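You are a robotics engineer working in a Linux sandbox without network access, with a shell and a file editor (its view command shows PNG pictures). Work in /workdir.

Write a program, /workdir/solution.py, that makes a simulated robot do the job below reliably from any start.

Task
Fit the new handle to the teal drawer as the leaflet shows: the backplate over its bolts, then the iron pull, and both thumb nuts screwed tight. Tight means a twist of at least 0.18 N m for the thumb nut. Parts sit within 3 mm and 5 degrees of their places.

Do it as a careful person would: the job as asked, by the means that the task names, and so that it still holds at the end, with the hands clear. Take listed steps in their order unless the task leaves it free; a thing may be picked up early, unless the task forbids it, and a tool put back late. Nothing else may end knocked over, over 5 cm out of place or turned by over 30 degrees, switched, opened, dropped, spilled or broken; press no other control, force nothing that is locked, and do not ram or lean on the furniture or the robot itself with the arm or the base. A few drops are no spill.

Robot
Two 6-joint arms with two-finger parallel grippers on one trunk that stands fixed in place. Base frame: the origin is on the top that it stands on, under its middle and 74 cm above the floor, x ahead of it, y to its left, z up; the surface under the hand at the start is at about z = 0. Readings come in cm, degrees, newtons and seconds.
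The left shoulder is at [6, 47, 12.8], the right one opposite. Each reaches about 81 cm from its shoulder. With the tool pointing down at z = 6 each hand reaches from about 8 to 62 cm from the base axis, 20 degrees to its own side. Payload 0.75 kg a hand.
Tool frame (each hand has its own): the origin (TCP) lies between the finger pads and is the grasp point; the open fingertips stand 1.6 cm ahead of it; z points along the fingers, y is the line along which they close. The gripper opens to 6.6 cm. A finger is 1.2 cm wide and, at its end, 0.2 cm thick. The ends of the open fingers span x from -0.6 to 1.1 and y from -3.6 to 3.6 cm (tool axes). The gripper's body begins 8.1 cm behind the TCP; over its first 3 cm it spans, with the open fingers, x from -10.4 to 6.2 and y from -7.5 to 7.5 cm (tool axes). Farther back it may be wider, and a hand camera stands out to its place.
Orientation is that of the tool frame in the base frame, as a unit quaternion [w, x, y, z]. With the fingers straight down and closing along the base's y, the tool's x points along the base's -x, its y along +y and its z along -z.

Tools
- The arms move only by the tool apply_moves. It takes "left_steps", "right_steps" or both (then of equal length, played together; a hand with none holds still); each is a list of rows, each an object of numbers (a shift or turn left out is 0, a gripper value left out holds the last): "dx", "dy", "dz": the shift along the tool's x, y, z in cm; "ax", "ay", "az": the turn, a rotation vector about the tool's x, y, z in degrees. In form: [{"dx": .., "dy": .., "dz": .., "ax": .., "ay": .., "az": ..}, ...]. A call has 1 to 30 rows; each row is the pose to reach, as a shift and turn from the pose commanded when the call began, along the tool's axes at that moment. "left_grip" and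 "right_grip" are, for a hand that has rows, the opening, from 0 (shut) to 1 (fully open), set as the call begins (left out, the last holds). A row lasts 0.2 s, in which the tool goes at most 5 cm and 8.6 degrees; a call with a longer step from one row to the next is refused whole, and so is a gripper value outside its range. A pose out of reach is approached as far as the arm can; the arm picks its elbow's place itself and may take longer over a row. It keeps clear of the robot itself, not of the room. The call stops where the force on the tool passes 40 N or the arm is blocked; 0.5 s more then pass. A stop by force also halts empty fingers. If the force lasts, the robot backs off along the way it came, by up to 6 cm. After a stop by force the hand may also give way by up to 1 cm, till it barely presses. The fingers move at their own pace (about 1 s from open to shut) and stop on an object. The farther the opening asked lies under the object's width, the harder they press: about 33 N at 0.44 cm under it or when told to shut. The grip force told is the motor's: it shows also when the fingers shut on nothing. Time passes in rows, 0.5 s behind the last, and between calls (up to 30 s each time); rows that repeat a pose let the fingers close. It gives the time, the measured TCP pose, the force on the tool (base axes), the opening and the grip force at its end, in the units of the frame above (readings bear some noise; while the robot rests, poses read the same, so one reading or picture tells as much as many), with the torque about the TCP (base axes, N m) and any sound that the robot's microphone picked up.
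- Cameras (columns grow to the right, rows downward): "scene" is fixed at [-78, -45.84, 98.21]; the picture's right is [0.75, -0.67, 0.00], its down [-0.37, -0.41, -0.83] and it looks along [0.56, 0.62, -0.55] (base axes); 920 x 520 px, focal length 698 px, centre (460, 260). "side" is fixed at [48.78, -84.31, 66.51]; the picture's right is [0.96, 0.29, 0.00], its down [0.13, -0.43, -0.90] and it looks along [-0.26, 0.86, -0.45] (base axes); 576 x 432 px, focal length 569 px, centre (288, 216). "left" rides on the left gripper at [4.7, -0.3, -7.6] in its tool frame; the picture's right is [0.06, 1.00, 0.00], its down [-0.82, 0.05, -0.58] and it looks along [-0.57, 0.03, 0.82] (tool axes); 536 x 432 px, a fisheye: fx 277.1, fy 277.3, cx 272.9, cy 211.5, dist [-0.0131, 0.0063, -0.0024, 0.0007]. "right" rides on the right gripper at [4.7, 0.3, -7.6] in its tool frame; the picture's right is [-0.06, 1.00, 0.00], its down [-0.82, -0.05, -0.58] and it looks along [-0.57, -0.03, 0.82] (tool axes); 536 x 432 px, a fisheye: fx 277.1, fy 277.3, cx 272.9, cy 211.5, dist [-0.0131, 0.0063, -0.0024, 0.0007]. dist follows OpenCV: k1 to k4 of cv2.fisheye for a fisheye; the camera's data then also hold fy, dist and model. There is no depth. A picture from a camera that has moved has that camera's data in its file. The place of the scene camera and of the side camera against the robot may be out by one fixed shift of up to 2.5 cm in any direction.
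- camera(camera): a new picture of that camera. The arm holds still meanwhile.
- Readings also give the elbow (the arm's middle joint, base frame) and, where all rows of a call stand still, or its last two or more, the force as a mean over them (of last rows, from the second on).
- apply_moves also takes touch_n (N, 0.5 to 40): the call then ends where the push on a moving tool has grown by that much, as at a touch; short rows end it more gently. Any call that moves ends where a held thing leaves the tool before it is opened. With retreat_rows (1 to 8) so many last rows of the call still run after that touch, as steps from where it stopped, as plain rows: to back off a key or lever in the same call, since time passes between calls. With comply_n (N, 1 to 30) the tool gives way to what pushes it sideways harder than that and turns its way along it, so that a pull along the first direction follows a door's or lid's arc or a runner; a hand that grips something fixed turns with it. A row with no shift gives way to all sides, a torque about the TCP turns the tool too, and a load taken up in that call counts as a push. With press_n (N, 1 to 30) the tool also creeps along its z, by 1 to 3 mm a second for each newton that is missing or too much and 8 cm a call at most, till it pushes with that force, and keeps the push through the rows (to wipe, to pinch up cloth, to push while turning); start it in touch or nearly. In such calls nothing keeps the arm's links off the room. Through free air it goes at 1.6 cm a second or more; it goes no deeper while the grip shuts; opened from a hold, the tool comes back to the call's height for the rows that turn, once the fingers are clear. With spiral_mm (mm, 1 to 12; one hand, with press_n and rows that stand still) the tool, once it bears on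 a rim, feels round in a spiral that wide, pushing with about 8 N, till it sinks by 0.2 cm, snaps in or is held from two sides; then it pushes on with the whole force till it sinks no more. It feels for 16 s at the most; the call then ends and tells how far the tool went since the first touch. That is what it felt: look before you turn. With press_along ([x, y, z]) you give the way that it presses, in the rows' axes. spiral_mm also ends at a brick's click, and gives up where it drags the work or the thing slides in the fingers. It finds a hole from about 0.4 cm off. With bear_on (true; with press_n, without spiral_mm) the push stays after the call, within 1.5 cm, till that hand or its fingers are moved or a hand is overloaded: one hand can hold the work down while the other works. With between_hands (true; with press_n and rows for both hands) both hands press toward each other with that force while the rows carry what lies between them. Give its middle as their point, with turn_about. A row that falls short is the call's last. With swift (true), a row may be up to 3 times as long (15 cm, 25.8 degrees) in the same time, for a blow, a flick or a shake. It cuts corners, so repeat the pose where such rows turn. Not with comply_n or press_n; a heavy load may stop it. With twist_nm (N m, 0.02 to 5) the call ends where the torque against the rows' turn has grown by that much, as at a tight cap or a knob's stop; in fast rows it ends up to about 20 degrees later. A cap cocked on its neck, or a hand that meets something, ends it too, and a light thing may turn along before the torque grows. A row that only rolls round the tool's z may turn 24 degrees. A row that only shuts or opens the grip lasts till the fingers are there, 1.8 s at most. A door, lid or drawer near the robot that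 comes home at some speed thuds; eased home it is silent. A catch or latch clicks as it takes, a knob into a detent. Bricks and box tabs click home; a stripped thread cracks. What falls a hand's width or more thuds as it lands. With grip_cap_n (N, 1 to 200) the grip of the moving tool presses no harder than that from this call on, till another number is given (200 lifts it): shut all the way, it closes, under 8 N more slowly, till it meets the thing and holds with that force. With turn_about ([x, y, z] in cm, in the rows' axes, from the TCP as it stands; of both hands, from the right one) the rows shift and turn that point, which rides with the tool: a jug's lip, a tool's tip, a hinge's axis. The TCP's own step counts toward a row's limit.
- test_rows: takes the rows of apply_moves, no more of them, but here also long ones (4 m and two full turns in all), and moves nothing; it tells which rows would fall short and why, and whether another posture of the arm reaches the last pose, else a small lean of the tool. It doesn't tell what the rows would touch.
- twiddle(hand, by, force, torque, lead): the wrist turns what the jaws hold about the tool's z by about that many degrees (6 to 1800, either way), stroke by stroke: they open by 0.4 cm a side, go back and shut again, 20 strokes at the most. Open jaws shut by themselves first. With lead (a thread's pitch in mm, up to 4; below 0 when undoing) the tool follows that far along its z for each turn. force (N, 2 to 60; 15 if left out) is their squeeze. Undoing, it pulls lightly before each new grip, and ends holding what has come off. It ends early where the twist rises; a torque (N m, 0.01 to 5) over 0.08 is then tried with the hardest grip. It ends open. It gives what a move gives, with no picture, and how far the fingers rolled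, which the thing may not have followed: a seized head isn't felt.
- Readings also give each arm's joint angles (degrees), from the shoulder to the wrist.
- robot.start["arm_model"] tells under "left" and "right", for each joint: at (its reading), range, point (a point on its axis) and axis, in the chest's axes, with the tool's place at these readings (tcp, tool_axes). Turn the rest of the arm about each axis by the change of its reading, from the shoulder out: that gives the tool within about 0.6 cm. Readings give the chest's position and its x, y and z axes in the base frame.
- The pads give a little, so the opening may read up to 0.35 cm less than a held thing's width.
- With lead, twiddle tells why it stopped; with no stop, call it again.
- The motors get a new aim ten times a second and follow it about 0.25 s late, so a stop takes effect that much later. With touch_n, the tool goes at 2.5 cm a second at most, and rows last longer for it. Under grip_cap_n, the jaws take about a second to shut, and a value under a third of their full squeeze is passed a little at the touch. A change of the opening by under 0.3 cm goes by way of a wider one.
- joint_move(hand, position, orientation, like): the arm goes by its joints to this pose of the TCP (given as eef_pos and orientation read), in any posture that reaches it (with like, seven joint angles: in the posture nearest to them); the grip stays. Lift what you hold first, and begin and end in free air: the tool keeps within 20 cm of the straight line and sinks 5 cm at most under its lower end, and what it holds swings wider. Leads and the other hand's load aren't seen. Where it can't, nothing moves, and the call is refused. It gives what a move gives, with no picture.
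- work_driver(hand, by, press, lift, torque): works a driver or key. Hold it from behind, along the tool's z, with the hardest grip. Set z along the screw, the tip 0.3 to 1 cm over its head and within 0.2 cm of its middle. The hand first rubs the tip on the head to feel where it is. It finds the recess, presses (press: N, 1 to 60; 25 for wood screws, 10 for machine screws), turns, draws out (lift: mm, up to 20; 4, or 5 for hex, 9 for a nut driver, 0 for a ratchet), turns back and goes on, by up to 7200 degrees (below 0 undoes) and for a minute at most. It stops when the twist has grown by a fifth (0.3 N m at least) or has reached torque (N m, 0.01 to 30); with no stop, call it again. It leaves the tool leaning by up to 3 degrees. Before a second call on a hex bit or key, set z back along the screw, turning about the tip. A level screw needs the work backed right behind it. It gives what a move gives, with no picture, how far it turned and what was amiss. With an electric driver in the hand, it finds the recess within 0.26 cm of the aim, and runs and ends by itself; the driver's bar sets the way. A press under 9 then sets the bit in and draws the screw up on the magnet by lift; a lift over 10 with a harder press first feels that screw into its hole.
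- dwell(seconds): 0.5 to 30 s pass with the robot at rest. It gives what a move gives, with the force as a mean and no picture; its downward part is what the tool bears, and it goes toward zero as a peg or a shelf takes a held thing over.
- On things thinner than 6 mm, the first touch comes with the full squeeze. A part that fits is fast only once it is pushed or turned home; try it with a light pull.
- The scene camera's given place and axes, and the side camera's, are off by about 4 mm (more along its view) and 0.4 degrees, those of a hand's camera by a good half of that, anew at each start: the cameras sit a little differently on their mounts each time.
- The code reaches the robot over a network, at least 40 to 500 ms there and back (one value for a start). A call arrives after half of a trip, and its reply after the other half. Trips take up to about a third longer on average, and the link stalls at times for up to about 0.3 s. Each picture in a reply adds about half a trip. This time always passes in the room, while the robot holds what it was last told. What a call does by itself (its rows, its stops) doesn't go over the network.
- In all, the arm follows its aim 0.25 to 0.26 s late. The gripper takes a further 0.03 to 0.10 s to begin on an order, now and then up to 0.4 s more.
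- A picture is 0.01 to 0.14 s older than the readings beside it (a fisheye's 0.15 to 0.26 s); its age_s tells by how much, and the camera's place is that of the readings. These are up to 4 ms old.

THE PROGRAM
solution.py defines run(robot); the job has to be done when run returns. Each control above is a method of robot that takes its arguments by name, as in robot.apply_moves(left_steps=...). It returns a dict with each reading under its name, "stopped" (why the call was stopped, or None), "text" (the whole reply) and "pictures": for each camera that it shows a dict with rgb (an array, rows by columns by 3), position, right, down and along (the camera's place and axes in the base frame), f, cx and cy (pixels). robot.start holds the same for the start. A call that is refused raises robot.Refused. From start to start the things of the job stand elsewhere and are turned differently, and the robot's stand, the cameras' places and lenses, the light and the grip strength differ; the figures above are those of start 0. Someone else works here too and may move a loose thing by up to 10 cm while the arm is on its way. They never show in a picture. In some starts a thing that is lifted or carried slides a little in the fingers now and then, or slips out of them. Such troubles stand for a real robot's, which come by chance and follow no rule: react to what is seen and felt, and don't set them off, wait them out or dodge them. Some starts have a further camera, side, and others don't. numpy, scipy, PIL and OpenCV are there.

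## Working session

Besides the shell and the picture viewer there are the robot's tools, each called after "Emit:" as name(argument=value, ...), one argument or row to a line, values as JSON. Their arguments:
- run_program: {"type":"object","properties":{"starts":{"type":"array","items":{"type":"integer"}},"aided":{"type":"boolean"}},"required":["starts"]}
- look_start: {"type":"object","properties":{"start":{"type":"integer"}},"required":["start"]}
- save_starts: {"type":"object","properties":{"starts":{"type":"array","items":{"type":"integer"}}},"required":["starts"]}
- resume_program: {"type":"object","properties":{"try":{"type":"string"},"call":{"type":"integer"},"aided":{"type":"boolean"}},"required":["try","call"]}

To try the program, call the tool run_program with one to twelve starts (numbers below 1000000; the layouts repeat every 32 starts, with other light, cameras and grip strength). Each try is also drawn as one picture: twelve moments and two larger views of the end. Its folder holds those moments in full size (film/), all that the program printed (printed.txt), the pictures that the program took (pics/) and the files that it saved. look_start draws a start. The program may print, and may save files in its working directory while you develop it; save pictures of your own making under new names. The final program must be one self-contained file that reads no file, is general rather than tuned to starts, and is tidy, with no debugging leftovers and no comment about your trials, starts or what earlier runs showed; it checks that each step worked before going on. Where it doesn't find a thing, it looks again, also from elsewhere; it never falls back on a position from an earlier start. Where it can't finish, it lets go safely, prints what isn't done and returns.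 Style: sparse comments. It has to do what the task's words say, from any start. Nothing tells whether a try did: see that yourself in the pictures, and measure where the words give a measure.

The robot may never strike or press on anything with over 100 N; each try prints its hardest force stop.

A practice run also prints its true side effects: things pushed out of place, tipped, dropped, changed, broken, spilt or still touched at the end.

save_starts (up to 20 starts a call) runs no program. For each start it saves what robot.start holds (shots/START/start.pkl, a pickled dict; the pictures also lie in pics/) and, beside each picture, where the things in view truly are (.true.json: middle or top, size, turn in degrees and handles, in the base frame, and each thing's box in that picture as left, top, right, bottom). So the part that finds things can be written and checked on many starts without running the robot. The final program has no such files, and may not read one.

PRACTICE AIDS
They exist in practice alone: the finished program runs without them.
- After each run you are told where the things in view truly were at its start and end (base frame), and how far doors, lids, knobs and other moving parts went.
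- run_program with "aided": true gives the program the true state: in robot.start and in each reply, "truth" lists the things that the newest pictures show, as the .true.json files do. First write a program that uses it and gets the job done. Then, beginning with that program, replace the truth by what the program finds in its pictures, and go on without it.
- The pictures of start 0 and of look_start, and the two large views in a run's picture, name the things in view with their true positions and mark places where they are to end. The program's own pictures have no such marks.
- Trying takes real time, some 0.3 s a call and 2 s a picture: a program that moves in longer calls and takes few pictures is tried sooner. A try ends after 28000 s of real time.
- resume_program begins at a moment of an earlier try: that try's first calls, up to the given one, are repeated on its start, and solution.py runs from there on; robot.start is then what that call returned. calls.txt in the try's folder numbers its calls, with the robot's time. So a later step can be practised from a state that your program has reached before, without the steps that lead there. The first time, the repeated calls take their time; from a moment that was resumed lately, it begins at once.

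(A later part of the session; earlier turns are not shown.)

```bash
cd /workdir; cat > summ.py <<'E'
import pickle, json, glob
import numpy as np
def truth(s):
    T={}
    for f in glob.glob(f'shots/{s}/pics/*.true.json'):
        for t in json.load(open(f))['things']:
            T[(t['name'],tuple(t['centre']))]=t
    return list(T.values())
if __name__=='__main__':
  for s in range(32):
    d=pickle.load(open(f'shots/{s}/start.pkl','rb'))
    T=truth(s)
    print(s,list(d['pictures']),d['left_eef_pos'],d['right_eef_pos'],d['chest position'], d['pictures']['scene']['position'])
    for t in sorted(T,key=lambda t:t['name']):
        if t['name'] in('covered button',): continue
        print('    ',t['name'],t['centre'],t['size'],t['yaw'],t['tilt'] or '', end=';')
    print()
E
python3 summ.py
```

```text
0 ['scene', 'right', 'left', 'side'] [27.39, 31.66, 34.3] [30.11, -47.0, 32.54] [-0.0, 0.02, 12.78] [-78.   -45.84  98.21]
     button block [34.5, -29.5, 1.1] [10.0, 21.5, 2.2] -90.0 ;     enamel backplate [24.9, 40.4, 1.6] [21.6, 4.0, 0.4] 16.0 ;     iron pull [37.6, 21.6, 2.0] [18.4, 2.4, 3.9] 75.0 ;     leaflet [61.9, -60.0, 13.3] [42.0, 19.3, 26.5] -90.0 ;     padded ottoman lid [34.5, -60.0, 2.5] [42.4, 23.4, 5.0] -90.0 ;     painted drawer [19.6, 13.5, 8.5] [32.0, 11.2, 16.9] 73.0 ;     thumb nut [27.6, -17.7, 0.8] [2.6, 2.6, 1.6] -36.0 ;     thumb nut [41.9, -0.5, 0.8] [2.6, 2.6, 1.6] 10.0 ;     wooden rest [24.9, 40.4, 0.7] [5.6, 16.0, 1.4] -74.0 ;
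1 ['scene', 'right', 'left', 'side'] [29.58, 19.42, 29.3] [30.06, -46.95, 32.48] [-0.0, -0.01, 12.81] [-16.4  -48.   132.39]
     button block [34.5, -39.5, 1.1] [10.0, 21.5, 2.2] -90.0 ;     enamel backplate [31.3, 25.8, 1.6] [21.6, 4.0, 0.4] 4.0 ;     iron pull [32.7, 36.5, 2.0] [18.4, 2.4, 3.9] 174.0 ;     padded ottoman lid [34.5, -70.0, 2.5] [42.4, 23.4, 5.0] -90.0 ;     painted drawer [28.0, 10.1, 8.5] [32.0, 11.2, 16.9] -169.0 ;     thumb nut [30.3, -10.7, 0.8] [2.6, 2.6, 1.6] 59.0 ;     thumb nut [25.1, -21.3, 0.8] [2.6, 2.6, 1.6] 149.0 ;     wooden rest [31.3, 25.8, 0.7] [5.6, 16.0, 1.4] -86.0 ;
2 ['scene', 'right', 'left', 'side'] [28.9, 30.19, 29.38] [30.08, -47.02, 32.52] [-0.0, -0.01, 12.8] [-51.31 -74.61 146.76]
     button block [29.5, -34.5, 1.1] [10.0, 21.5, 2.2] -90.0 ;     enamel backplate [30.2, 29.9, 1.6] [21.6, 4.0, 0.4] -2.0 ;     iron pull [29.7, 45.0, 2.0] [18.4, 2.4, 3.9] 133.0 ;     leaflet [55.7, 16.9, 13.3] [42.0, 19.3, 26.5] -96.0 ;     padded ottoman lid [29.5, -65.0, 2.5] [42.4, 23.4, 5.0] -90.0 ;     painted drawer [21.8, 7.5, 8.5] [32.0, 11.2, 16.9] 53.0 ;     thumb nut [22.0, -21.7, 0.8] [2.6, 2.6, 1.6] 171.0 ;     thumb nut [3.6, -17.7, 0.8] [2.6, 2.6, 1.6] -81.0 ;     wooden rest [30.2, 29.9, 0.7] [5.6, 16.0, 1.4] -92.0 ;
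3 ['scene', 'right', 'left', 'side'] [29.95, 18.73, 29.32] [28.49, -4.86, 29.2] [0.01, -0.0, 12.79] [-51.97 -22.83 117.44]
     button block [34.5, -39.5, 1.1] [10.0, 21.5, 2.2] -90.0 ;     enamel backplate [34.0, 27.0, 1.6] [21.6, 4.0, 0.4] -3.0 ;     iron pull [29.9, 40.3, 2.0] [18.4, 2.4, 3.9] 2.0 ;     leaflet [61.1, -3.8, 13.3] [42.0, 19.3, 26.5] -91.0 ;     painted drawer [32.0, 10.3, 8.5] [32.0, 11.2, 16.9] -163.0 ;     thumb nut [26.0, -25.2, 0.8] [2.6, 2.6, 1.6] -58.0 ;     thumb nut [30.4, -14.0, 0.8] [2.6, 2.6, 1.6] -103.0 ;     wooden rest [34.0, 27.0, 0.7] [5.6, 16.0, 1.4] -93.0 ;
4 ['scene', 'right', 'left', 'side'] [32.78, 38.85, 31.9] [30.09, -47.0, 32.54] [0.01, -0.01, 12.79] [-62.48 -44.18 115.09]
     button block [34.5, -29.5, 1.1] [10.0, 21.5, 2.2] -90.0 ;     enamel backplate [40.3, 36.6, 1.6] [21.6, 4.0, 0.4] 9.0 ;     iron pull [23.4, 45.8, 2.0] [18.4, 2.4, 3.9] -174.0 ;     leaflet [61.9, -60.0, 13.3] [42.0, 19.3, 26.5] -90.0 ;     padded ottoman lid [34.5, -60.0, 2.5] [42.4, 23.4, 5.0] -90.0 ;     painted drawer [31.0, 11.9, 8.5] [32.0, 11.2, 16.9] -75.0 ;     thumb nut [31.6, -14.8, 0.8] [2.6, 2.6, 1.6] -94.0 ;     thumb nut [15.5, 4.5, 0.8] [2.6, 2.6, 1.6] -30.0 ;     wooden rest [40.3, 36.6, 0.7] [5.6, 16.0, 1.4] -81.0 ;
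5 ['scene', 'right', 'left', 'side'] [31.42, 27.67, 29.25] [30.06, -47.03, 32.5] [-0.0, -0.0, 12.81] [-7.95 -0.42 62.96]
     button block [34.5, -39.5, 1.1] [10.0, 21.5, 2.2] -90.0 ;     enamel backplate [33.5, 25.5, 1.6] [21.6, 4.0, 0.4] 0.0 ;     iron pull [41.9, 38.8, 2.0] [18.4, 2.4, 3.9] -65.0 ;     leaflet [59.4, -1.7, 13.3] [42.0, 19.3, 26.5] -88.0 ;     padded ottoman lid [34.5, -70.0, 2.5] [42.4, 23.4, 5.0] -90.0 ;     painted drawer [26.2, 3.7, 8.5] [32.0, 11.2, 16.9] -78.0 ;     thumb nut [26.7, -17.7, 0.8] [2.6, 2.6, 1.6] 117.0 ;     thumb nut [38.8, -6.5, 0.8] [2.6, 2.6, 1.6] -86.0 ;     wooden rest [33.5, 25.5, 0.7] [5.6, 16.0, 1.4] -90.0 ;
6 ['scene', 'right', 'left', 'side'] [31.14, 27.86, 29.4] [30.04, -46.97, 32.52] [-0.02, 0.01, 12.81] [-52.84 -74.95 143.26]
     button block [34.5, -34.5, 1.1] [10.0, 21.5, 2.2] -90.0 ;     enamel backplate [28.8, 22.1, 1.6] [21.6, 4.0, 0.4] -19.0 ;     iron pull [35.5, 44.4, 2.0] [18.4, 2.4, 3.9] -71.0 ;     leaflet [61.9, -65.0, 13.3] [42.0, 19.3, 26.5] -90.0 ;     padded ottoman lid [34.5, -65.0, 2.5] [42.4, 23.4, 5.0] -90.0 ;     painted drawer [31.0, 4.6, 8.5] [32.0, 11.2, 16.9] -169.0 ;     thumb nut [36.7, -11.8, 0.8] [2.6, 2.6, 1.6] -29.0 ;     thumb nut [9.2, -19.6, 0.8] [2.6, 2.6, 1.6] 12.0 ;     wooden rest [28.8, 22.1, 0.7] [5.6, 16.0, 1.4] -109.0 ;
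7 ['scene', 'right', 'left', 'side'] [30.45, 17.96, 29.33] [28.22, -6.14, 29.24] [0.0, -0.01, 12.79] [-17.67 -58.03  92.67]
     button block [34.5, -39.5, 1.1] [10.0, 21.5, 2.2] -90.0 ;     enamel backplate [21.6, 27.9, 1.6] [21.6, 4.0, 0.4] 8.0 ;     iron pull [30.6, 35.8, 2.0] [18.4, 2.4, 3.9] 174.0 ;     leaflet [53.5, -3.7, 13.3] [42.0, 19.3, 26.5] -98.0 ;     painted drawer [31.3, -3.2, 8.5] [32.0, 11.2, 16.9] -83.0 ;     thumb nut [21.1, -2.2, 0.8] [2.6, 2.6, 1.6] 4.0 ;     thumb nut [33.6, -28.3, 0.8] [2.6, 2.6, 1.6] 177.0 ;     wooden rest [21.6, 27.9, 0.7] [5.6, 16.0, 1.4] -82.0 ;
8 ['scene', 'right', 'left', 'side'] [36.71, 44.65, 32.32] [30.03, -46.98, 32.53] [-0.02, 0.01, 12.81] [-58.35 -63.63 154.48]
     button block [34.5, -24.5, 1.1] [10.0, 21.5, 2.2] -90.0 ;     enamel backplate [22.8, 38.4, 1.6] [21.6, 4.0, 0.4] 10.0 ;     iron pull [32.6, 52.0, 2.0] [18.4, 2.4, 3.9] -142.0 ;     leaflet [61.9, -55.0, 13.3] [42.0, 19.3, 26.5] -90.0 ;     padded ottoman lid [34.5, -55.0, 2.5] [42.4, 23.4, 5.0] -90.0 ;     painted drawer [31.8, 10.0, 8.5] [32.0, 11.2, 16.9] 77.0 ;     thumb nut [34.9, -12.9, 0.8] [2.6, 2.6, 1.6] 13.0 ;     thumb nut [17.9, 13.6, 0.8] [2.6, 2.6, 1.6] 177.0 ;     wooden rest [22.8, 38.4, 0.7] [5.6, 16.0, 1.4] -80.0 ;
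9 ['scene', 'right', 'left', 'side'] [27.85, 7.54, 29.09] [30.43, -17.82, 31.77] [0.01, -0.0, 12.8] [-54.59 -71.35 123.67]
     button block [29.5, -34.5, 1.1] [10.0, 21.5, 2.2] -90.0 ;     enamel backplate [24.3, 26.9, 1.6] [21.6, 4.0, 0.4] 18.0 ;     iron pull [35.9, 2.1, 2.0] [18.4, 2.4, 3.9] -66.0 ;     leaflet [54.4, 10.5, 13.3] [42.0, 19.3, 26.5] -92.0 ;     painted drawer [21.9, 1.6, 8.5] [32.0, 11.2, 16.9] -88.0 ;     thumb nut [9.8, -27.8, 0.8] [2.6, 2.6, 1.6] -98.0 ;     thumb nut [16.2, -20.6, 0.8] [2.6, 2.6, 1.6] 107.0 ;     wooden rest [24.3, 26.9, 0.7] [5.6, 16.0, 1.4] -72.0 ;
10 ['scene', 'right', 'left', 'side'] [31.53, 39.66, 29.39] [30.07, -46.99, 32.49] [-0.01, 0.01, 12.81] [-22.64 -42.38 135.52]
     button block [34.5, -39.5, 1.1] [10.0, 21.5, 2.2] -90.0 ;     enamel backplate [22.0, 25.5, 1.6] [21.6, 4.0, 0.4] 0.0 ;     iron pull [25.3, 39.2, 2.0] [18.4, 2.4, 3.9] 69.0 ;     padded ottoman lid [34.5, -70.0, 2.5] [42.4, 23.4, 5.0] -90.0 ;     painted drawer [25.0, 10.9, 8.5] [32.0, 11.2, 16.9] -170.0 ;     thumb nut [35.0, -7.0, 0.8] [2.6, 2.6, 1.6] -169.0 ;     thumb nut [27.4, -10.9, 0.8] [2.6, 2.6, 1.6] 147.0 ;     wooden rest [22.0, 25.5, 0.7] [5.6, 16.0, 1.4] -90.0 ;
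11 ['scene', 'right', 'left', 'side'] [26.58, 11.21, 29.3] [26.33, -11.89, 32.28] [0.01, 0.02, 12.79] [ -6.83 -39.17 120.08]
     button block [34.5, -39.5, 1.1] [10.0, 21.5, 2.2] -90.0 ;     enamel backplate [21.9, 25.0, 1.6] [21.6, 4.0, 0.4] -5.0 ;     iron pull [24.6, 38.1, 2.0] [18.4, 2.4, 3.9] 2.0 ;     leaflet [61.4, -5.3, 13.3] [42.0, 19.3, 26.5] -89.0 ;     painted drawer [26.3, -1.0, 8.5] [32.0, 11.2, 16.9] -57.0 ;     thumb nut [42.9, -25.7, 0.8] [2.6, 2.6, 1.6] 28.0 ;     thumb nut [32.1, -24.2, 0.8] [2.6, 2.6, 1.6] 76.0 ;     wooden rest [21.9, 25.0, 0.7] [5.6, 16.0, 1.4] -95.0 ;
12 ['scene', 'right', 'left', 'side'] [28.74, 20.61, 29.36] [28.51, -4.55, 29.19] [0.01, -0.0, 12.8] [-120.53 -140.15  128.8 ]
     button block [29.5, -34.5, 1.1] [10.0, 21.5, 2.2] -90.0 ;     enamel backplate [29.8, 30.2, 1.6] [21.6, 4.0, 0.4] 6.0 ;     iron pull [39.5, 45.7, 2.0] [18.4, 2.4, 3.9] 175.0 ;     leaflet [56.3, 12.0, 13.3] [42.0, 19.3, 26.5] -90.0 ;     painted drawer [34.1, 6.7, 8.5] [32.0, 11.2, 16.9] 95.0 ;     thumb nut [10.5, -20.2, 0.8] [2.6, 2.6, 1.6] 169.0 ;     thumb nut [35.2, -19.3, 0.8] [2.6, 2.6, 1.6] 155.0 ;     wooden rest [29.8, 30.2, 0.7] [5.6, 16.0, 1.4] -84.0 ;
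13 ['scene', 'right', 'left', 'side'] [30.79, 28.4, 32.86] [28.44, -5.1, 29.19] [0.01, -0.02, 12.81] [-65.26 -57.04 125.93]
     enamel backplate [23.1, 27.6, 1.6] [21.6, 4.0, 0.4] 13.0 ;     iron pull [31.8, 41.4, 2.0] [18.4, 2.4, 3.9] 175.0 ;     leaflet [60.1, 5.7, 13.3] [42.0, 19.3, 26.5] -85.0 ;     painted drawer [23.4, -6.9, 8.5] [32.0, 11.2, 16.9] -175.0 ;     thumb nut [29.2, -23.2, 0.8] [2.6, 2.6, 1.6] -77.0 ;     thumb nut [24.8, 9.1, 0.8] [2.6, 2.6, 1.6] 51.0 ;     wooden rest [23.1, 27.6, 0.7] [5.6, 16.0, 1.4] -77.0 ;
14 ['scene', 'right', 'left', 'side'] [30.8, 17.27, 29.32] [30.08, -46.96, 32.52] [-0.02, -0.02, 12.81] [-30.08 -32.55 141.75]
     button block [34.5, -39.5, 1.1] [10.0, 21.5, 2.2] -90.0 ;     enamel backplate [35.3, 26.8, 1.6] [21.6, 4.0, 0.4] 8.0 ;     iron pull [41.4, 40.7, 2.0] [18.4, 2.4, 3.9] 133.0 ;     leaflet [57.0, -10.2, 13.3] [42.0, 19.3, 26.5] -94.0 ;     padded ottoman lid [34.5, -70.0, 2.5] [42.4, 23.4, 5.0] -90.0 ;     painted drawer [28.6, 4.3, 8.5] [32.0, 11.2, 16.9] -87.0 ;     thumb nut [39.4, -11.9, 0.8] [2.6, 2.6, 1.6] 113.0 ;     thumb nut [29.7, -22.2, 0.8] [2.6, 2.6, 1.6] -139.0 ;     wooden rest [35.3, 26.8, 0.7] [5.6, 16.0, 1.4] -82.0 ;
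15 ['scene', 'right', 'left', 'side'] [34.6, 39.9, 29.39] [30.07, -46.98, 32.52] [0.0, 0.02, 12.79] [-46.64 -57.45 110.14]
     button block [34.5, -24.5, 1.1] [10.0, 21.5, 2.2] -90.0 ;     enamel backplate [34.0, 34.0, 1.6] [21.6, 4.0, 0.4] 7.0 ;     iron pull [40.9, 52.9, 2.0] [18.4, 2.4, 3.9] 32.0 ;     leaflet [59.7, 20.8, 13.3] [42.0, 19.3, 26.5] -83.0 ;     leaflet [61.9, -55.0, 13.3] [42.0, 19.3, 26.5] -90.0 ;     padded ottoman lid [34.5, -55.0, 2.5] [42.4, 23.4, 5.0] -90.0 ;     painted drawer [24.6, 5.4, 8.5] [32.0, 11.2, 16.9] -174.0 ;     thumb nut [24.9, -7.3, 0.8] [2.6, 2.6, 1.6] -9.0 ;     thumb nut [38.1, 22.5, 0.8] [2.6, 2.6, 1.6] -81.0 ;     wooden rest [34.0, 34.0, 0.7] [5.6, 16.0, 1.4] -83.0 ;
16 ['scene', 'right', 'left', 'side'] [25.98, 12.6, 29.31] [27.06, -10.01, 29.28] [0.02, -0.01, 12.8] [-40.29 -34.58 113.1 ]
     button block [34.5, -39.5, 1.1] [10.0, 21.5, 2.2] -90.0 ;     enamel backplate [35.4, 22.7, 1.6] [21.6, 4.0, 0.4] 3.0 ;     iron pull [39.7, 41.5, 2.0] [18.4, 2.4, 3.9] 117.0 ;     leaflet [60.1, 1.9, 13.3] [42.0, 19.3, 26.5] -94.0 ;     painted drawer [22.6, -0.3, 8.5] [32.0, 11.2, 16.9] -87.0 ;     thumb nut [36.5, -26.4, 0.8] [2.6, 2.6, 1.6] 85.0 ;     thumb nut [30.5, -20.5, 0.8] [2.6, 2.6, 1.6] 26.0 ;     wooden rest [35.4, 22.7, 0.7] [5.6, 16.0, 1.4] -87.0 ;
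17 ['scene', 'right', 'left', 'side'] [29.49, 29.74, 32.94] [30.08, -46.99, 32.49] [-0.0, 0.0, 12.8] [-48.11 -60.71 105.24]
     button block [34.5, -24.5, 1.1] [10.0, 21.5, 2.2] -90.0 ;     enamel backplate [34.5, 34.0, 1.6] [21.6, 4.0, 0.4] 1.0 ;     iron pull [23.0, 51.8, 2.0] [18.4, 2.4, 3.9] 171.0 ;     leaflet [61.9, -55.0, 13.3] [42.0, 19.3, 26.5] -90.0 ;     leaflet [61.1, 21.2, 13.3] [42.0, 19.3, 26.5] -89.0 ;     padded ottoman lid [34.5, -55.0, 2.5] [42.4, 23.4, 5.0] -90.0 ;     painted drawer [40.6, -0.2, 8.5] [32.0, 11.2, 16.9] -85.0 ;     thumb nut [22.2, 17.3, 0.8] [2.6, 2.6, 1.6] 88.0 ;     thumb nut [20.8, -11.2, 0.8] [2.6, 2.6, 1.6] -167.0 ;     wooden rest [34.5, 34.0, 0.7] [5.6, 16.0, 1.4] -89.0 ;
18 ['scene', 'right', 'left', 'side'] [28.61, 20.84, 29.35] [28.43, -5.14, 29.2] [-0.0, 0.02, 12.8] [-42.1   -7.93 136.04]
     button block [29.5, -34.5, 1.1] [10.0, 21.5, 2.2] -90.0 ;     enamel backplate [23.8, 20.9, 1.6] [21.6, 4.0, 0.4] 15.0 ;     iron pull [24.8, 46.5, 2.0] [18.4, 2.4, 3.9] 75.0 ;     leaflet [55.9, 8.9, 13.3] [42.0, 19.3, 26.5] -86.0 ;     painted drawer [24.1, 2.4, 8.5] [32.0, 11.2, 16.9] 172.0 ;     thumb nut [32.1, -15.8, 0.8] [2.6, 2.6, 1.6] -49.0 ;     thumb nut [21.0, -22.4, 0.8] [2.6, 2.6, 1.6] -15.0 ;     wooden rest [23.8, 20.9, 0.7] [5.6, 16.0, 1.4] -75.0 ;
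19 ['scene', 'right', 'left', 'side'] [32.14, 33.43, 29.39] [30.08, -46.97, 32.52] [-0.01, -0.0, 12.78] [-41.23 -67.37 156.44]
     button block [34.5, -34.5, 1.1] [10.0, 21.5, 2.2] -90.0 ;     enamel backplate [36.9, 28.0, 1.6] [21.6, 4.0, 0.4] -3.0 ;     iron pull [22.1, 46.1, 2.0] [18.4, 2.4, 3.9] 100.0 ;     leaflet [61.9, -65.0, 13.3] [42.0, 19.3, 26.5] -90.0 ;     padded ottoman lid [34.5, -65.0, 2.5] [42.4, 23.4, 5.0] -90.0 ;     painted drawer [30.9, 11.5, 8.5] [32.0, 11.2, 16.9] -165.0 ;     thumb nut [17.6, -21.4, 0.8] [2.6, 2.6, 1.6] -23.0 ;     thumb nut [29.7, -15.7, 0.8] [2.6, 2.6, 1.6] -49.0 ;     wooden rest [36.9, 28.0, 0.7] [5.6, 16.0, 1.4] -93.0 ;
20 ['scene', 'right', 'left', 'side'] [26.26, 12.02, 29.26] [31.32, -16.21, 29.29] [-0.0, -0.01, 12.81] [-14.73 -15.45 135.37]
     button block [34.5, -39.5, 1.1] [10.0, 21.5, 2.2] -90.0 ;     enamel backplate [31.0, 27.6, 1.6] [21.6, 4.0, 0.4] -2.0 ;     iron pull [41.6, 6.8, 2.0] [18.4, 2.4, 3.9] 84.0 ;     leaflet [61.5, -5.6, 13.3] [42.0, 19.3, 26.5] -92.0 ;     painted drawer [27.2, 2.1, 8.5] [32.0, 11.2, 16.9] 89.0 ;     thumb nut [26.5, -18.3, 0.8] [2.6, 2.6, 1.6] -96.0 ;     thumb nut [35.6, -20.8, 0.8] [2.6, 2.6, 1.6] -37.0 ;     wooden rest [31.0, 27.6, 0.7] [5.6, 16.0, 1.4] -92.0 ;
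21 ['scene', 'right', 'left', 'side'] [32.63, 26.22, 29.37] [28.33, -5.62, 29.21] [0.01, 0.02, 12.8] [-57.09 -40.6  148.09]
     button block [34.5, -39.5, 1.1] [10.0, 21.5, 2.2] -90.0 ;     enamel backplate [33.2, 26.7, 1.6] [21.6, 4.0, 0.4] -18.0 ;     iron pull [38.8, 43.0, 2.0] [18.4, 2.4, 3.9] -32.0 ;     leaflet [60.2, 6.6, 13.3] [42.0, 19.3, 26.5] -84.0 ;     painted drawer [28.7, 7.1, 8.5] [32.0, 11.2, 16.9] -151.0 ;     thumb nut [30.7, -17.1, 0.8] [2.6, 2.6, 1.6] -105.0 ;     thumb nut [20.5, -23.7, 0.8] [2.6, 2.6, 1.6] 108.0 ;     wooden rest [33.2, 26.7, 0.7] [5.6, 16.0, 1.4] -108.0 ;
22 ['scene', 'right', 'left', 'side'] [33.89, 39.55, 29.4] [30.08, -46.99, 32.48] [0.0, 0.02, 12.8] [-37.96 -45.76 129.8 ]
     button block [34.5, -19.5, 1.1] [10.0, 21.5, 2.2] -90.0 ;     enamel backplate [42.9, 43.1, 1.6] [21.6, 4.0, 0.4] -2.0 ;     iron pull [15.6, 31.6, 2.0] [18.4, 2.4, 3.9] -70.0 ;     leaflet [61.9, -50.0, 13.3] [42.0, 19.3, 26.5] -90.0 ;     leaflet [60.8, 13.7, 13.3] [42.0, 19.3, 26.5] -91.0 ;     padded ottoman lid [34.5, -50.0, 2.5] [42.4, 23.4, 5.0] -90.0 ;     painted drawer [33.1, 16.6, 8.5] [32.0, 11.2, 16.9] -76.0 ;     thumb nut [10.0, 4.3, 0.8] [2.6, 2.6, 1.6] -49.0 ;     thumb nut [16.6, 10.1, 0.8] [2.6, 2.6, 1.6] -172.0 ;     wooden rest [42.9, 43.1, 0.7] [5.6, 16.0, 1.4] -92.0 ;
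23 ['scene', 'right', 'left', 'side'] [34.21, 41.47, 29.33] [30.08, -46.94, 32.53] [0.01, 0.01, 12.79] [-36.06 -32.56 143.66]
     button block [29.5, -29.5, 1.1] [10.0, 21.5, 2.2] -90.0 ;     enamel backplate [30.6, 32.2, 1.6] [21.6, 4.0, 0.4] -12.0 ;     iron pull [23.7, 47.8, 2.0] [18.4, 2.4, 3.9] 133.0 ;     leaflet [56.9, -60.0, 13.3] [42.0, 19.3, 26.5] -90.0 ;     padded ottoman lid [29.5, -60.0, 2.5] [42.4, 23.4, 5.0] -90.0 ;     painted drawer [25.0, 8.2, 8.5] [32.0, 11.2, 16.9] -90.0 ;     thumb nut [33.8, -0.8, 0.8] [2.6, 2.6, 1.6] 171.0 ;     thumb nut [15.3, 15.4, 0.8] [2.6, 2.6, 1.6] -109.0 ;     wooden rest [30.6, 32.2, 0.7] [5.6, 16.0, 1.4] -102.0 ;
24 ['scene', 'right', 'left', 'side'] [29.76, 19.08, 29.31] [28.52, -4.77, 29.27] [-0.0, 0.01, 12.79] [-23.7  -27.47 121.87]
     enamel backplate [31.0, 26.1, 1.6] [21.6, 4.0, 0.4] 3.0 ;     iron pull [22.4, 35.0, 2.0] [18.4, 2.4, 3.9] -15.0 ;     leaflet [61.2, -5.6, 13.3] [42.0, 19.3, 26.5] -89.0 ;     painted drawer [35.7, 0.5, 8.5] [32.0, 11.2, 16.9] -120.0 ;     thumb nut [30.0, -20.1, 0.8] [2.6, 2.6, 1.6] -68.0 ;     thumb nut [14.1, -13.8, 0.8] [2.6, 2.6, 1.6] 72.0 ;     wooden rest [31.0, 26.1, 0.7] [5.6, 16.0, 1.4] -87.0 ;
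25 ['scene', 'right', 'left', 'side'] [31.42, 40.47, 29.46] [30.06, -46.96, 32.5] [-0.0, -0.01, 12.8] [-55.29 -82.7  134.98]
     button block [29.5, -34.5, 1.1] [10.0, 21.5, 2.2] -90.0 ;     enamel backplate [19.7, 30.1, 1.6] [21.6, 4.0, 0.4] -4.0 ;     iron pull [22.9, 38.6, 2.0] [18.4, 2.4, 3.9] -179.0 ;     leaflet [56.9, -65.0, 13.3] [42.0, 19.3, 26.5] -90.0 ;     padded ottoman lid [29.5, -65.0, 2.5] [42.4, 23.4, 5.0] -90.0 ;     painted drawer [24.5, 3.3, 8.5] [32.0, 11.2, 16.9] -88.0 ;     thumb nut [37.7, -20.2, 0.8] [2.6, 2.6, 1.6] -27.0 ;     thumb nut [33.9, 20.3, 0.8] [2.6, 2.6, 1.6] 94.0 ;     wooden rest [19.7, 30.1, 0.7] [5.6, 16.0, 1.4] -94.0 ;
26 ['scene', 'right', 'left', 'side'] [31.62, 27.39, 29.36] [30.08, -47.03, 32.47] [-0.01, 0.0, 12.79] [-29.55 -44.31 131.63]
     button block [34.5, -39.5, 1.1] [10.0, 21.5, 2.2] -90.0 ;     enamel backplate [19.7, 23.2, 1.6] [21.6, 4.0, 0.4] 21.0 ;     iron pull [39.2, 38.9, 2.0] [18.4, 2.4, 3.9] -49.0 ;     leaflet [60.1, 10.0, 13.3] [42.0, 19.3, 26.5] -89.0 ;     padded ottoman lid [34.5, -70.0, 2.5] [42.4, 23.4, 5.0] -90.0 ;     painted drawer [23.5, 9.3, 8.5] [32.0, 11.2, 16.9] 1.0 ;     thumb nut [21.1, -9.7, 0.8] [2.6, 2.6, 1.6] 102.0 ;     thumb nut [35.8, -1.4, 0.8] [2.6, 2.6, 1.6] -22.0 ;     wooden rest [19.7, 23.2, 0.7] [5.6, 16.0, 1.4] -69.0 ;
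27 ['scene', 'right', 'left', 'side'] [30.19, 35.27, 29.41] [30.06, -47.01, 32.49] [0.02, -0.0, 12.8] [-112.21  -50.37  125.4 ]
     button block [34.5, -19.5, 1.1] [10.0, 21.5, 2.2] -90.0 ;     enamel backplate [33.6, 48.9, 1.6] [21.6, 4.0, 0.4] 23.0 ;     iron pull [24.6, 23.4, 2.0] [18.4, 2.4, 3.9] -175.0 ;     leaflet [61.9, -50.0, 13.3] [42.0, 19.3, 26.5] -90.0 ;     leaflet [60.0, 14.2, 13.3] [42.0, 19.3, 26.5] -90.0 ;     padded ottoman lid [34.5, -50.0, 2.5] [42.4, 23.4, 5.0] -90.0 ;     painted drawer [26.7, 11.7, 8.5] [32.0, 11.2, 16.9] 4.0 ;     thumb nut [42.6, 29.3, 0.8] [2.6, 2.6, 1.6] -78.0 ;     thumb nut [39.5, -4.8, 0.8] [2.6, 2.6, 1.6] 51.0 ;     wooden rest [33.6, 48.9, 0.7] [5.6, 16.0, 1.4] -67.0 ;
28 ['scene', 'right', 'left', 'side'] [31.21, 27.81, 29.38] [30.1, -47.03, 32.51] [-0.01, 0.02, 12.8] [-34.91 -25.53 146.32]
     button block [34.5, -34.5, 1.1] [10.0, 21.5, 2.2] -90.0 ;     enamel backplate [25.1, 32.4, 1.6] [21.6, 4.0, 0.4] 5.0 ;     iron pull [26.4, 49.0, 2.0] [18.4, 2.4, 3.9] -34.0 ;     leaflet [59.3, 8.7, 13.3] [42.0, 19.3, 26.5] -90.0 ;     padded ottoman lid [34.5, -65.0, 2.5] [42.4, 23.4, 5.0] -90.0 ;     painted drawer [28.7, 7.8, 8.5] [32.0, 11.2, 16.9] 30.0 ;     thumb nut [34.4, -9.8, 0.8] [2.6, 2.6, 1.6] -144.0 ;     thumb nut [33.8, -16.5, 0.8] [2.6, 2.6, 1.6] -146.0 ;     wooden rest [25.1, 32.4, 0.7] [5.6, 16.0, 1.4] -85.0 ;
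29 ['scene', 'right', 'left', 'side'] [27.13, 31.92, 32.81] [30.07, -47.05, 32.53] [0.01, 0.0, 12.79] [-74.57 -44.08 107.19]
     button block [29.5, -34.5, 1.1] [10.0, 21.5, 2.2] -90.0 ;     enamel backplate [20.5, 31.5, 1.6] [21.6, 4.0, 0.4] -16.0 ;     iron pull [25.1, 47.4, 2.0] [18.4, 2.4, 3.9] -46.0 ;     leaflet [56.9, -65.0, 13.3] [42.0, 19.3, 26.5] -90.0 ;     padded ottoman lid [29.5, -65.0, 2.5] [42.4, 23.4, 5.0] -90.0 ;     painted drawer [20.6, 15.4, 8.5] [32.0, 11.2, 16.9] -2.0 ;     thumb nut [18.4, -2.0, 0.8] [2.6, 2.6, 1.6] 96.0 ;     thumb nut [27.4, -3.5, 0.8] [2.6, 2.6, 1.6] -174.0 ;     wooden rest [20.5, 31.5, 0.7] [5.6, 16.0, 1.4] -106.0 ;
30 ['scene', 'right', 'left', 'side'] [29.85, 46.2, 29.43] [30.07, -47.05, 32.54] [0.01, -0.01, 12.82] [-28.87 -99.33 121.69]
     button block [34.5, -24.5, 1.1] [10.0, 21.5, 2.2] -90.0 ;     enamel backplate [32.2, 38.5, 1.6] [21.6, 4.0, 0.4] 16.0 ;     iron pull [41.0, 52.5, 2.0] [18.4, 2.4, 3.9] 38.0 ;     leaflet [61.9, -55.0, 13.3] [42.0, 19.3, 26.5] -90.0 ;     padded ottoman lid [34.5, -55.0, 2.5] [42.4, 23.4, 5.0] -90.0 ;     painted drawer [27.1, 19.4, 8.5] [32.0, 11.2, 16.9] -23.0 ;     thumb nut [36.1, -7.6, 0.8] [2.6, 2.6, 1.6] 14.0 ;     thumb nut [25.3, 2.3, 0.8] [2.6, 2.6, 1.6] -112.0 ;     wooden rest [32.2, 38.5, 0.7] [5.6, 16.0, 1.4] -74.0 ;
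31 ['scene', 'right', 'left', 'side'] [29.61, 19.25, 29.34] [27.73, -8.0, 29.23] [-0.0, 0.01, 12.81] [ 57.43 -66.76 131.36]
     button block [34.5, -39.5, 1.1] [10.0, 21.5, 2.2] -90.0 ;     enamel backplate [27.4, 26.7, 1.6] [21.6, 4.0, 0.4] -21.0 ;     iron pull [26.3, 39.8, 2.0] [18.4, 2.4, 3.9] -9.0 ;     leaflet [59.6, -0.8, 13.3] [42.0, 19.3, 26.5] -92.0 ;     painted drawer [28.6, -9.2, 8.5] [32.0, 11.2, 16.9] 84.0 ;     thumb nut [15.0, -9.3, 0.8] [2.6, 2.6, 1.6] 36.0 ;     thumb nut [45.0, -2.0, 0.8] [2.6, 2.6, 1.6] -130.0 ;     wooden rest [27.4, 26.7, 0.7] [5.6, 16.0, 1.4] -111.0 ;
```

```bash
cd /workdir; mkdir -p v; cat > mont.py <<'E'
import cv2, numpy as np, sys
def mont(ims, cols, out, scale=1.0, labels=None):
    ims=[cv2.imread(i) if isinstance(i,str) else i for i in ims]
    ims=[cv2.resize(i,None,fx=scale,fy=scale,interpolation=cv2.INTER_AREA if scale<1 else cv2.INTER_CUBIC) for i in ims]
    h=max(i.shape[0] for i in ims); w=max(i.shape[1] for i in ims)
    rows=(len(ims)+cols-1)//cols
    M=np.zeros((rows*h,cols*w,3),np.uint8)
    for k,i in enumerate(ims):
        if i.ndim==2: i=cv2.cvtColor(i,cv2.COLOR_GRAY2BGR)
        r,c=divmod(k,cols); M[r*h:r*h+i.shape[0],c*w:c*w+i.shape[1]]=i
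        if labels: cv2.putText(M,str(labels[k]),(c*w+4,r*h+16),0,0.5,(0,255,255),1,cv2.LINE_AA)
    cv2.imwrite(out,M)
if __name__=='__main__':
    out=sys.argv[1]; cols=int(sys.argv[2]); sc=float(sys.argv[3]); fs=sys.argv[4:]
    mont(fs,cols,out,sc,['/'.join(f.split('/')[-3::2]) for f in fs])
E
python3 mont.py v/a.png 3 0.7 $(for i in 0 1 2 3 4 5 6 7 8 9 10 11; do echo shots/$i/pics/000_scene.png; done)
python3 mont.py v/b.png 4 0.9 $(for i in 0 1 2 3 4 5 6 7 8 9 10 11; do echo shots/$i/pics/000_left.png; done)
```

```text
(no output)
```

View /workdir/v/a.png

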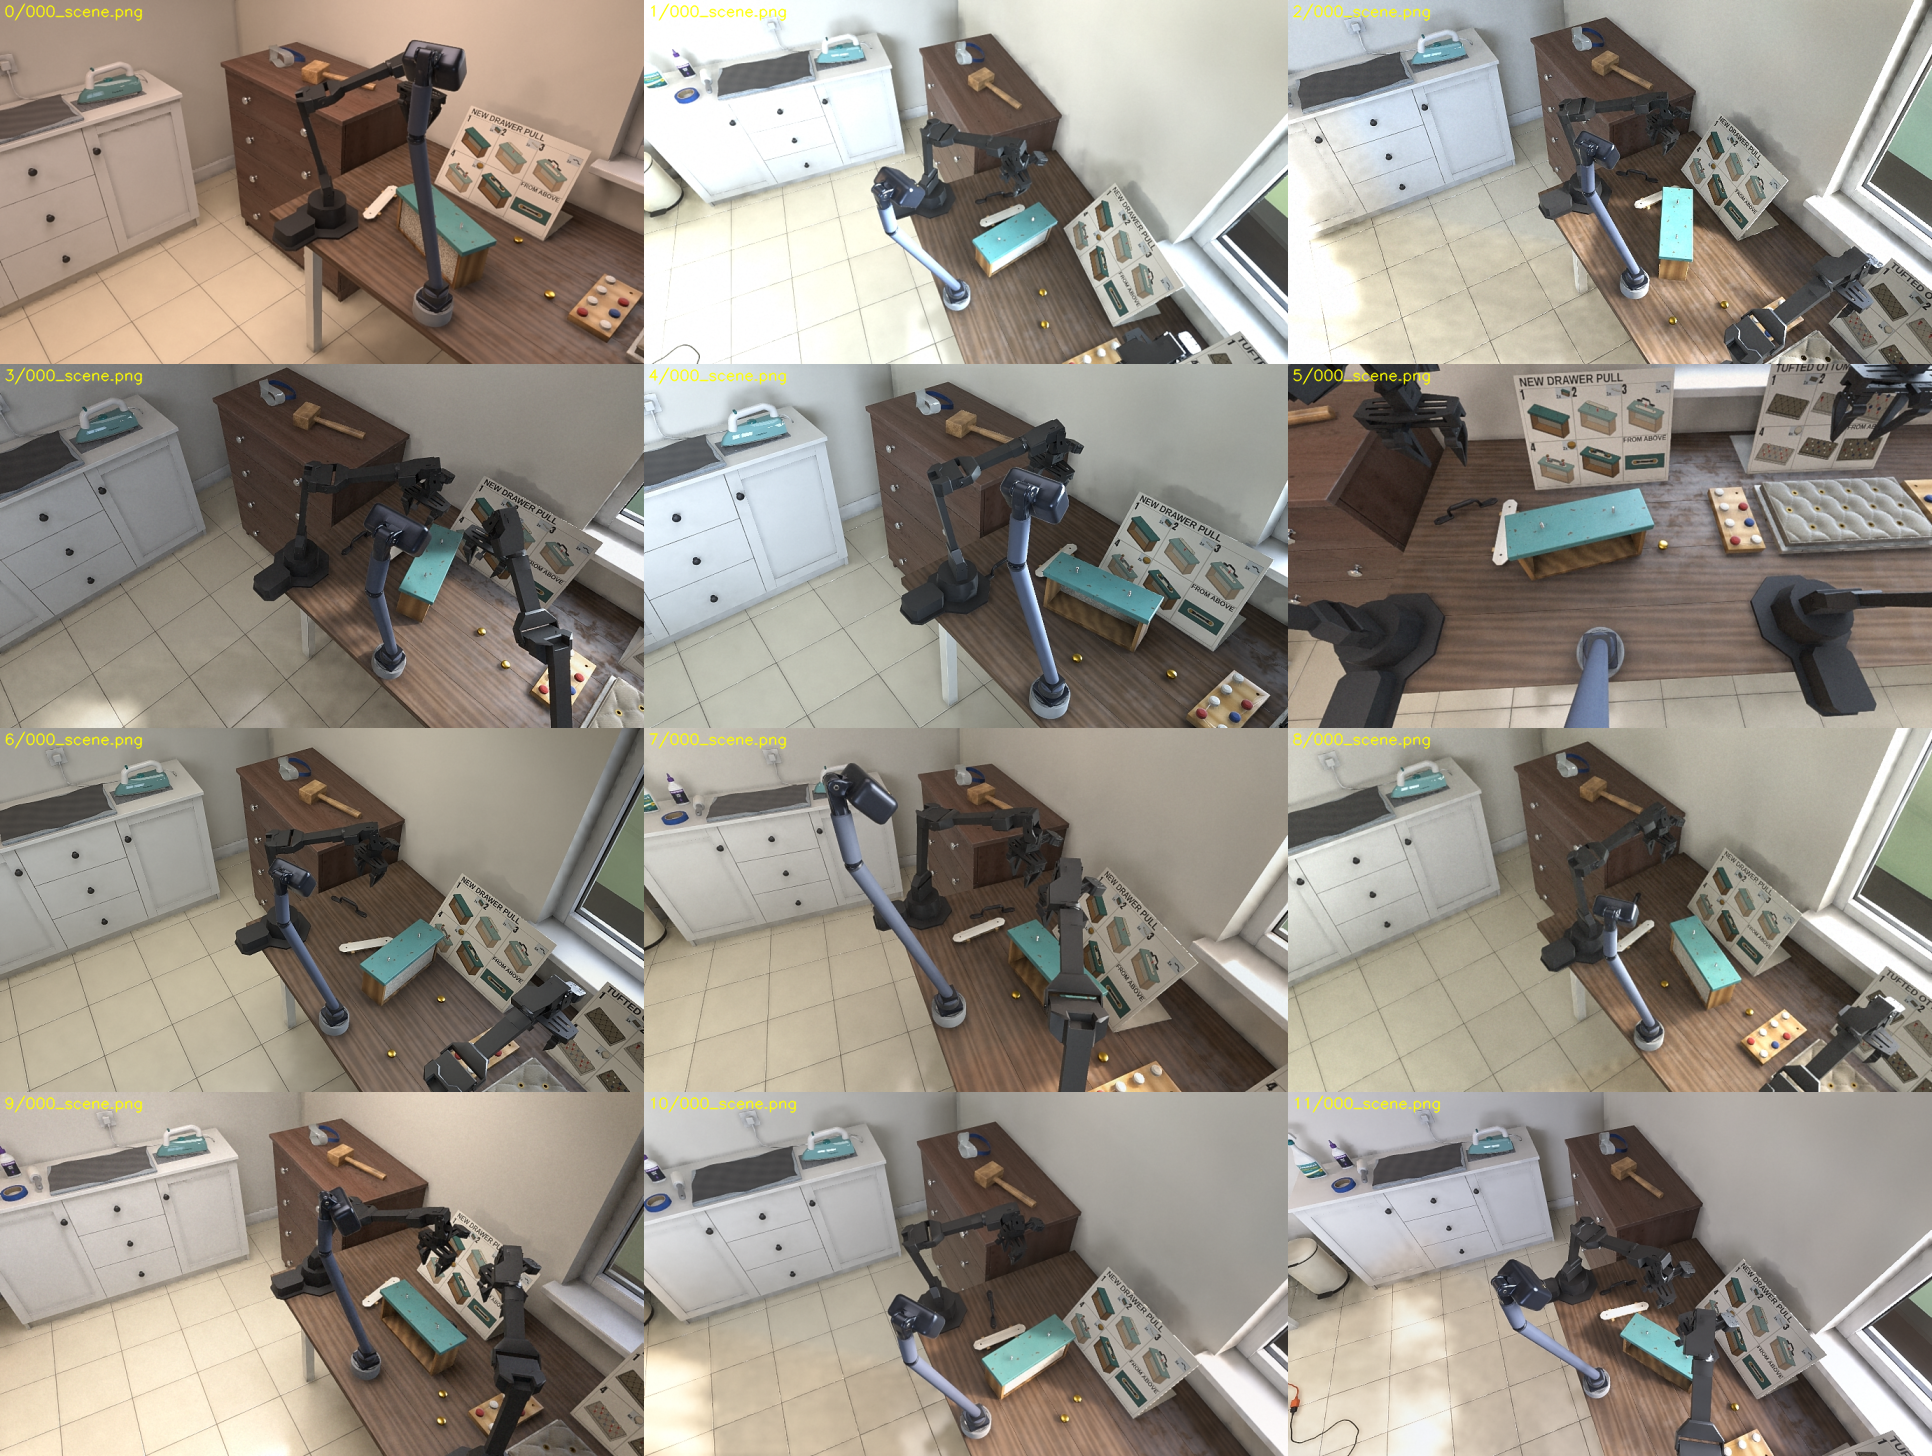

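View /workdir/v/b.png

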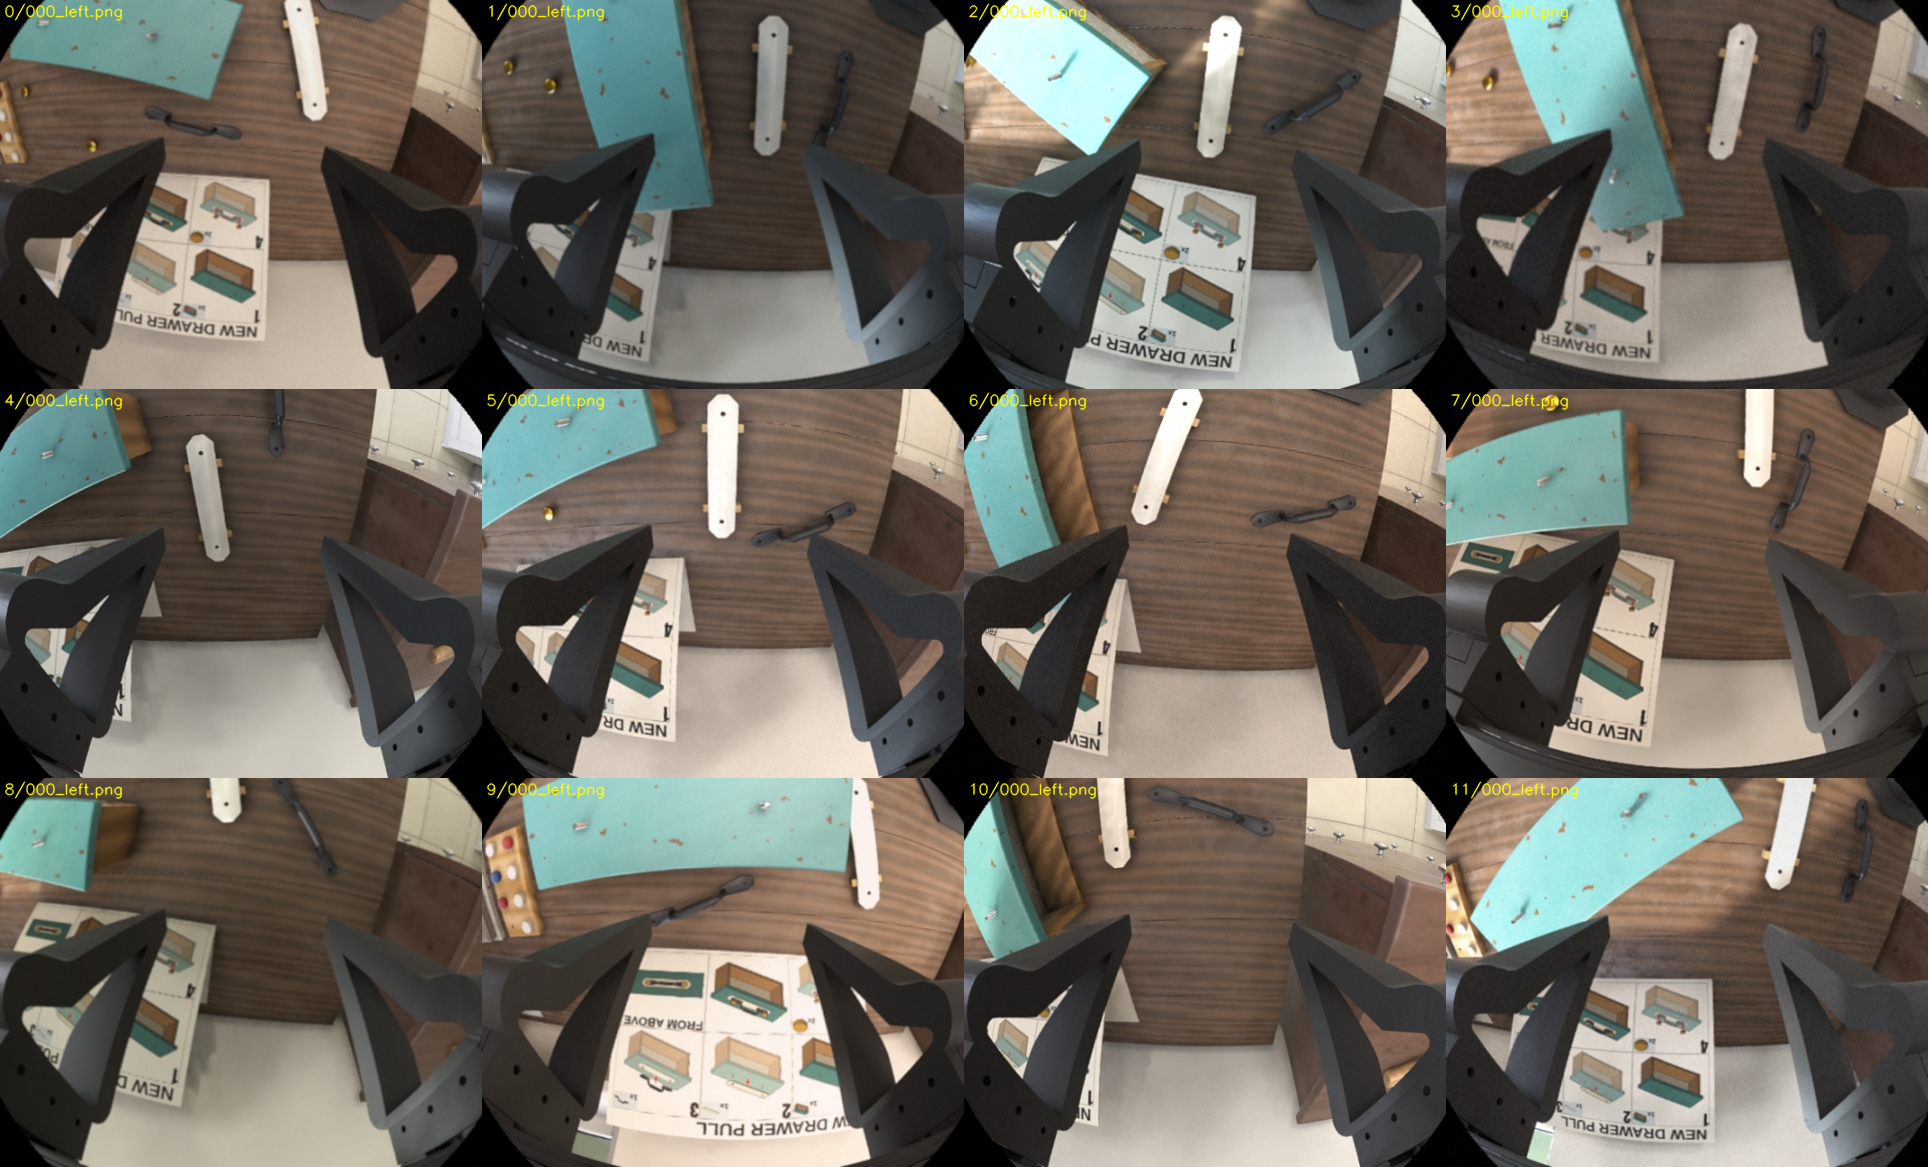

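Emit:
look_start(
  start=5,
)

```text
t: 0.0
left_eef_pos: [31.42, 27.67, 29.25]
left_orientation: [-0.005, 0.001, 1.0, 0.005]
left_wrist_force: [0.6, -0.5, 0.1]
left_torque: [-0.01, 0.03, 0.01]
left_gripper_width: 6.6
left_grip_force: 0.1
left_joint angles: [37.3, -5.9, 0.0, 84.5, -0.1, 102.3, 37.2]
left_elbow: [8.2, 45.3, 43.29]
right_eef_pos: [30.06, -47.03, 32.5]
right_orientation: [-0.006, -0.001, 1.0, -0.001]
right_wrist_force: [0.6, 0.6, -0.3]
right_torque: [0.03, 0.0, -0.01]
right_gripper_width: 6.6
right_grip_force: 0.1
right_joint angles: [0.0, -19.1, 0.0, 90.9, -0.1, 109.0, -0.2]
right_elbow: [1.8, -46.97, 43.11]
chest position: [-0.0, -0.0, 12.81]
chest axes: [[1.0, 0.0, 0.0], [0.0, 1.0, 0.0], [0.0, 0.0, 1.0]]
head pan, tilt: [-2.9, 59.4]
pictures: runs/003_start5/pics/000_scene.png, runs/003_start5/pics/000_right.png, runs/003_start5/pics/000_left.png, runs/003_start5/pics/000_side.png
```

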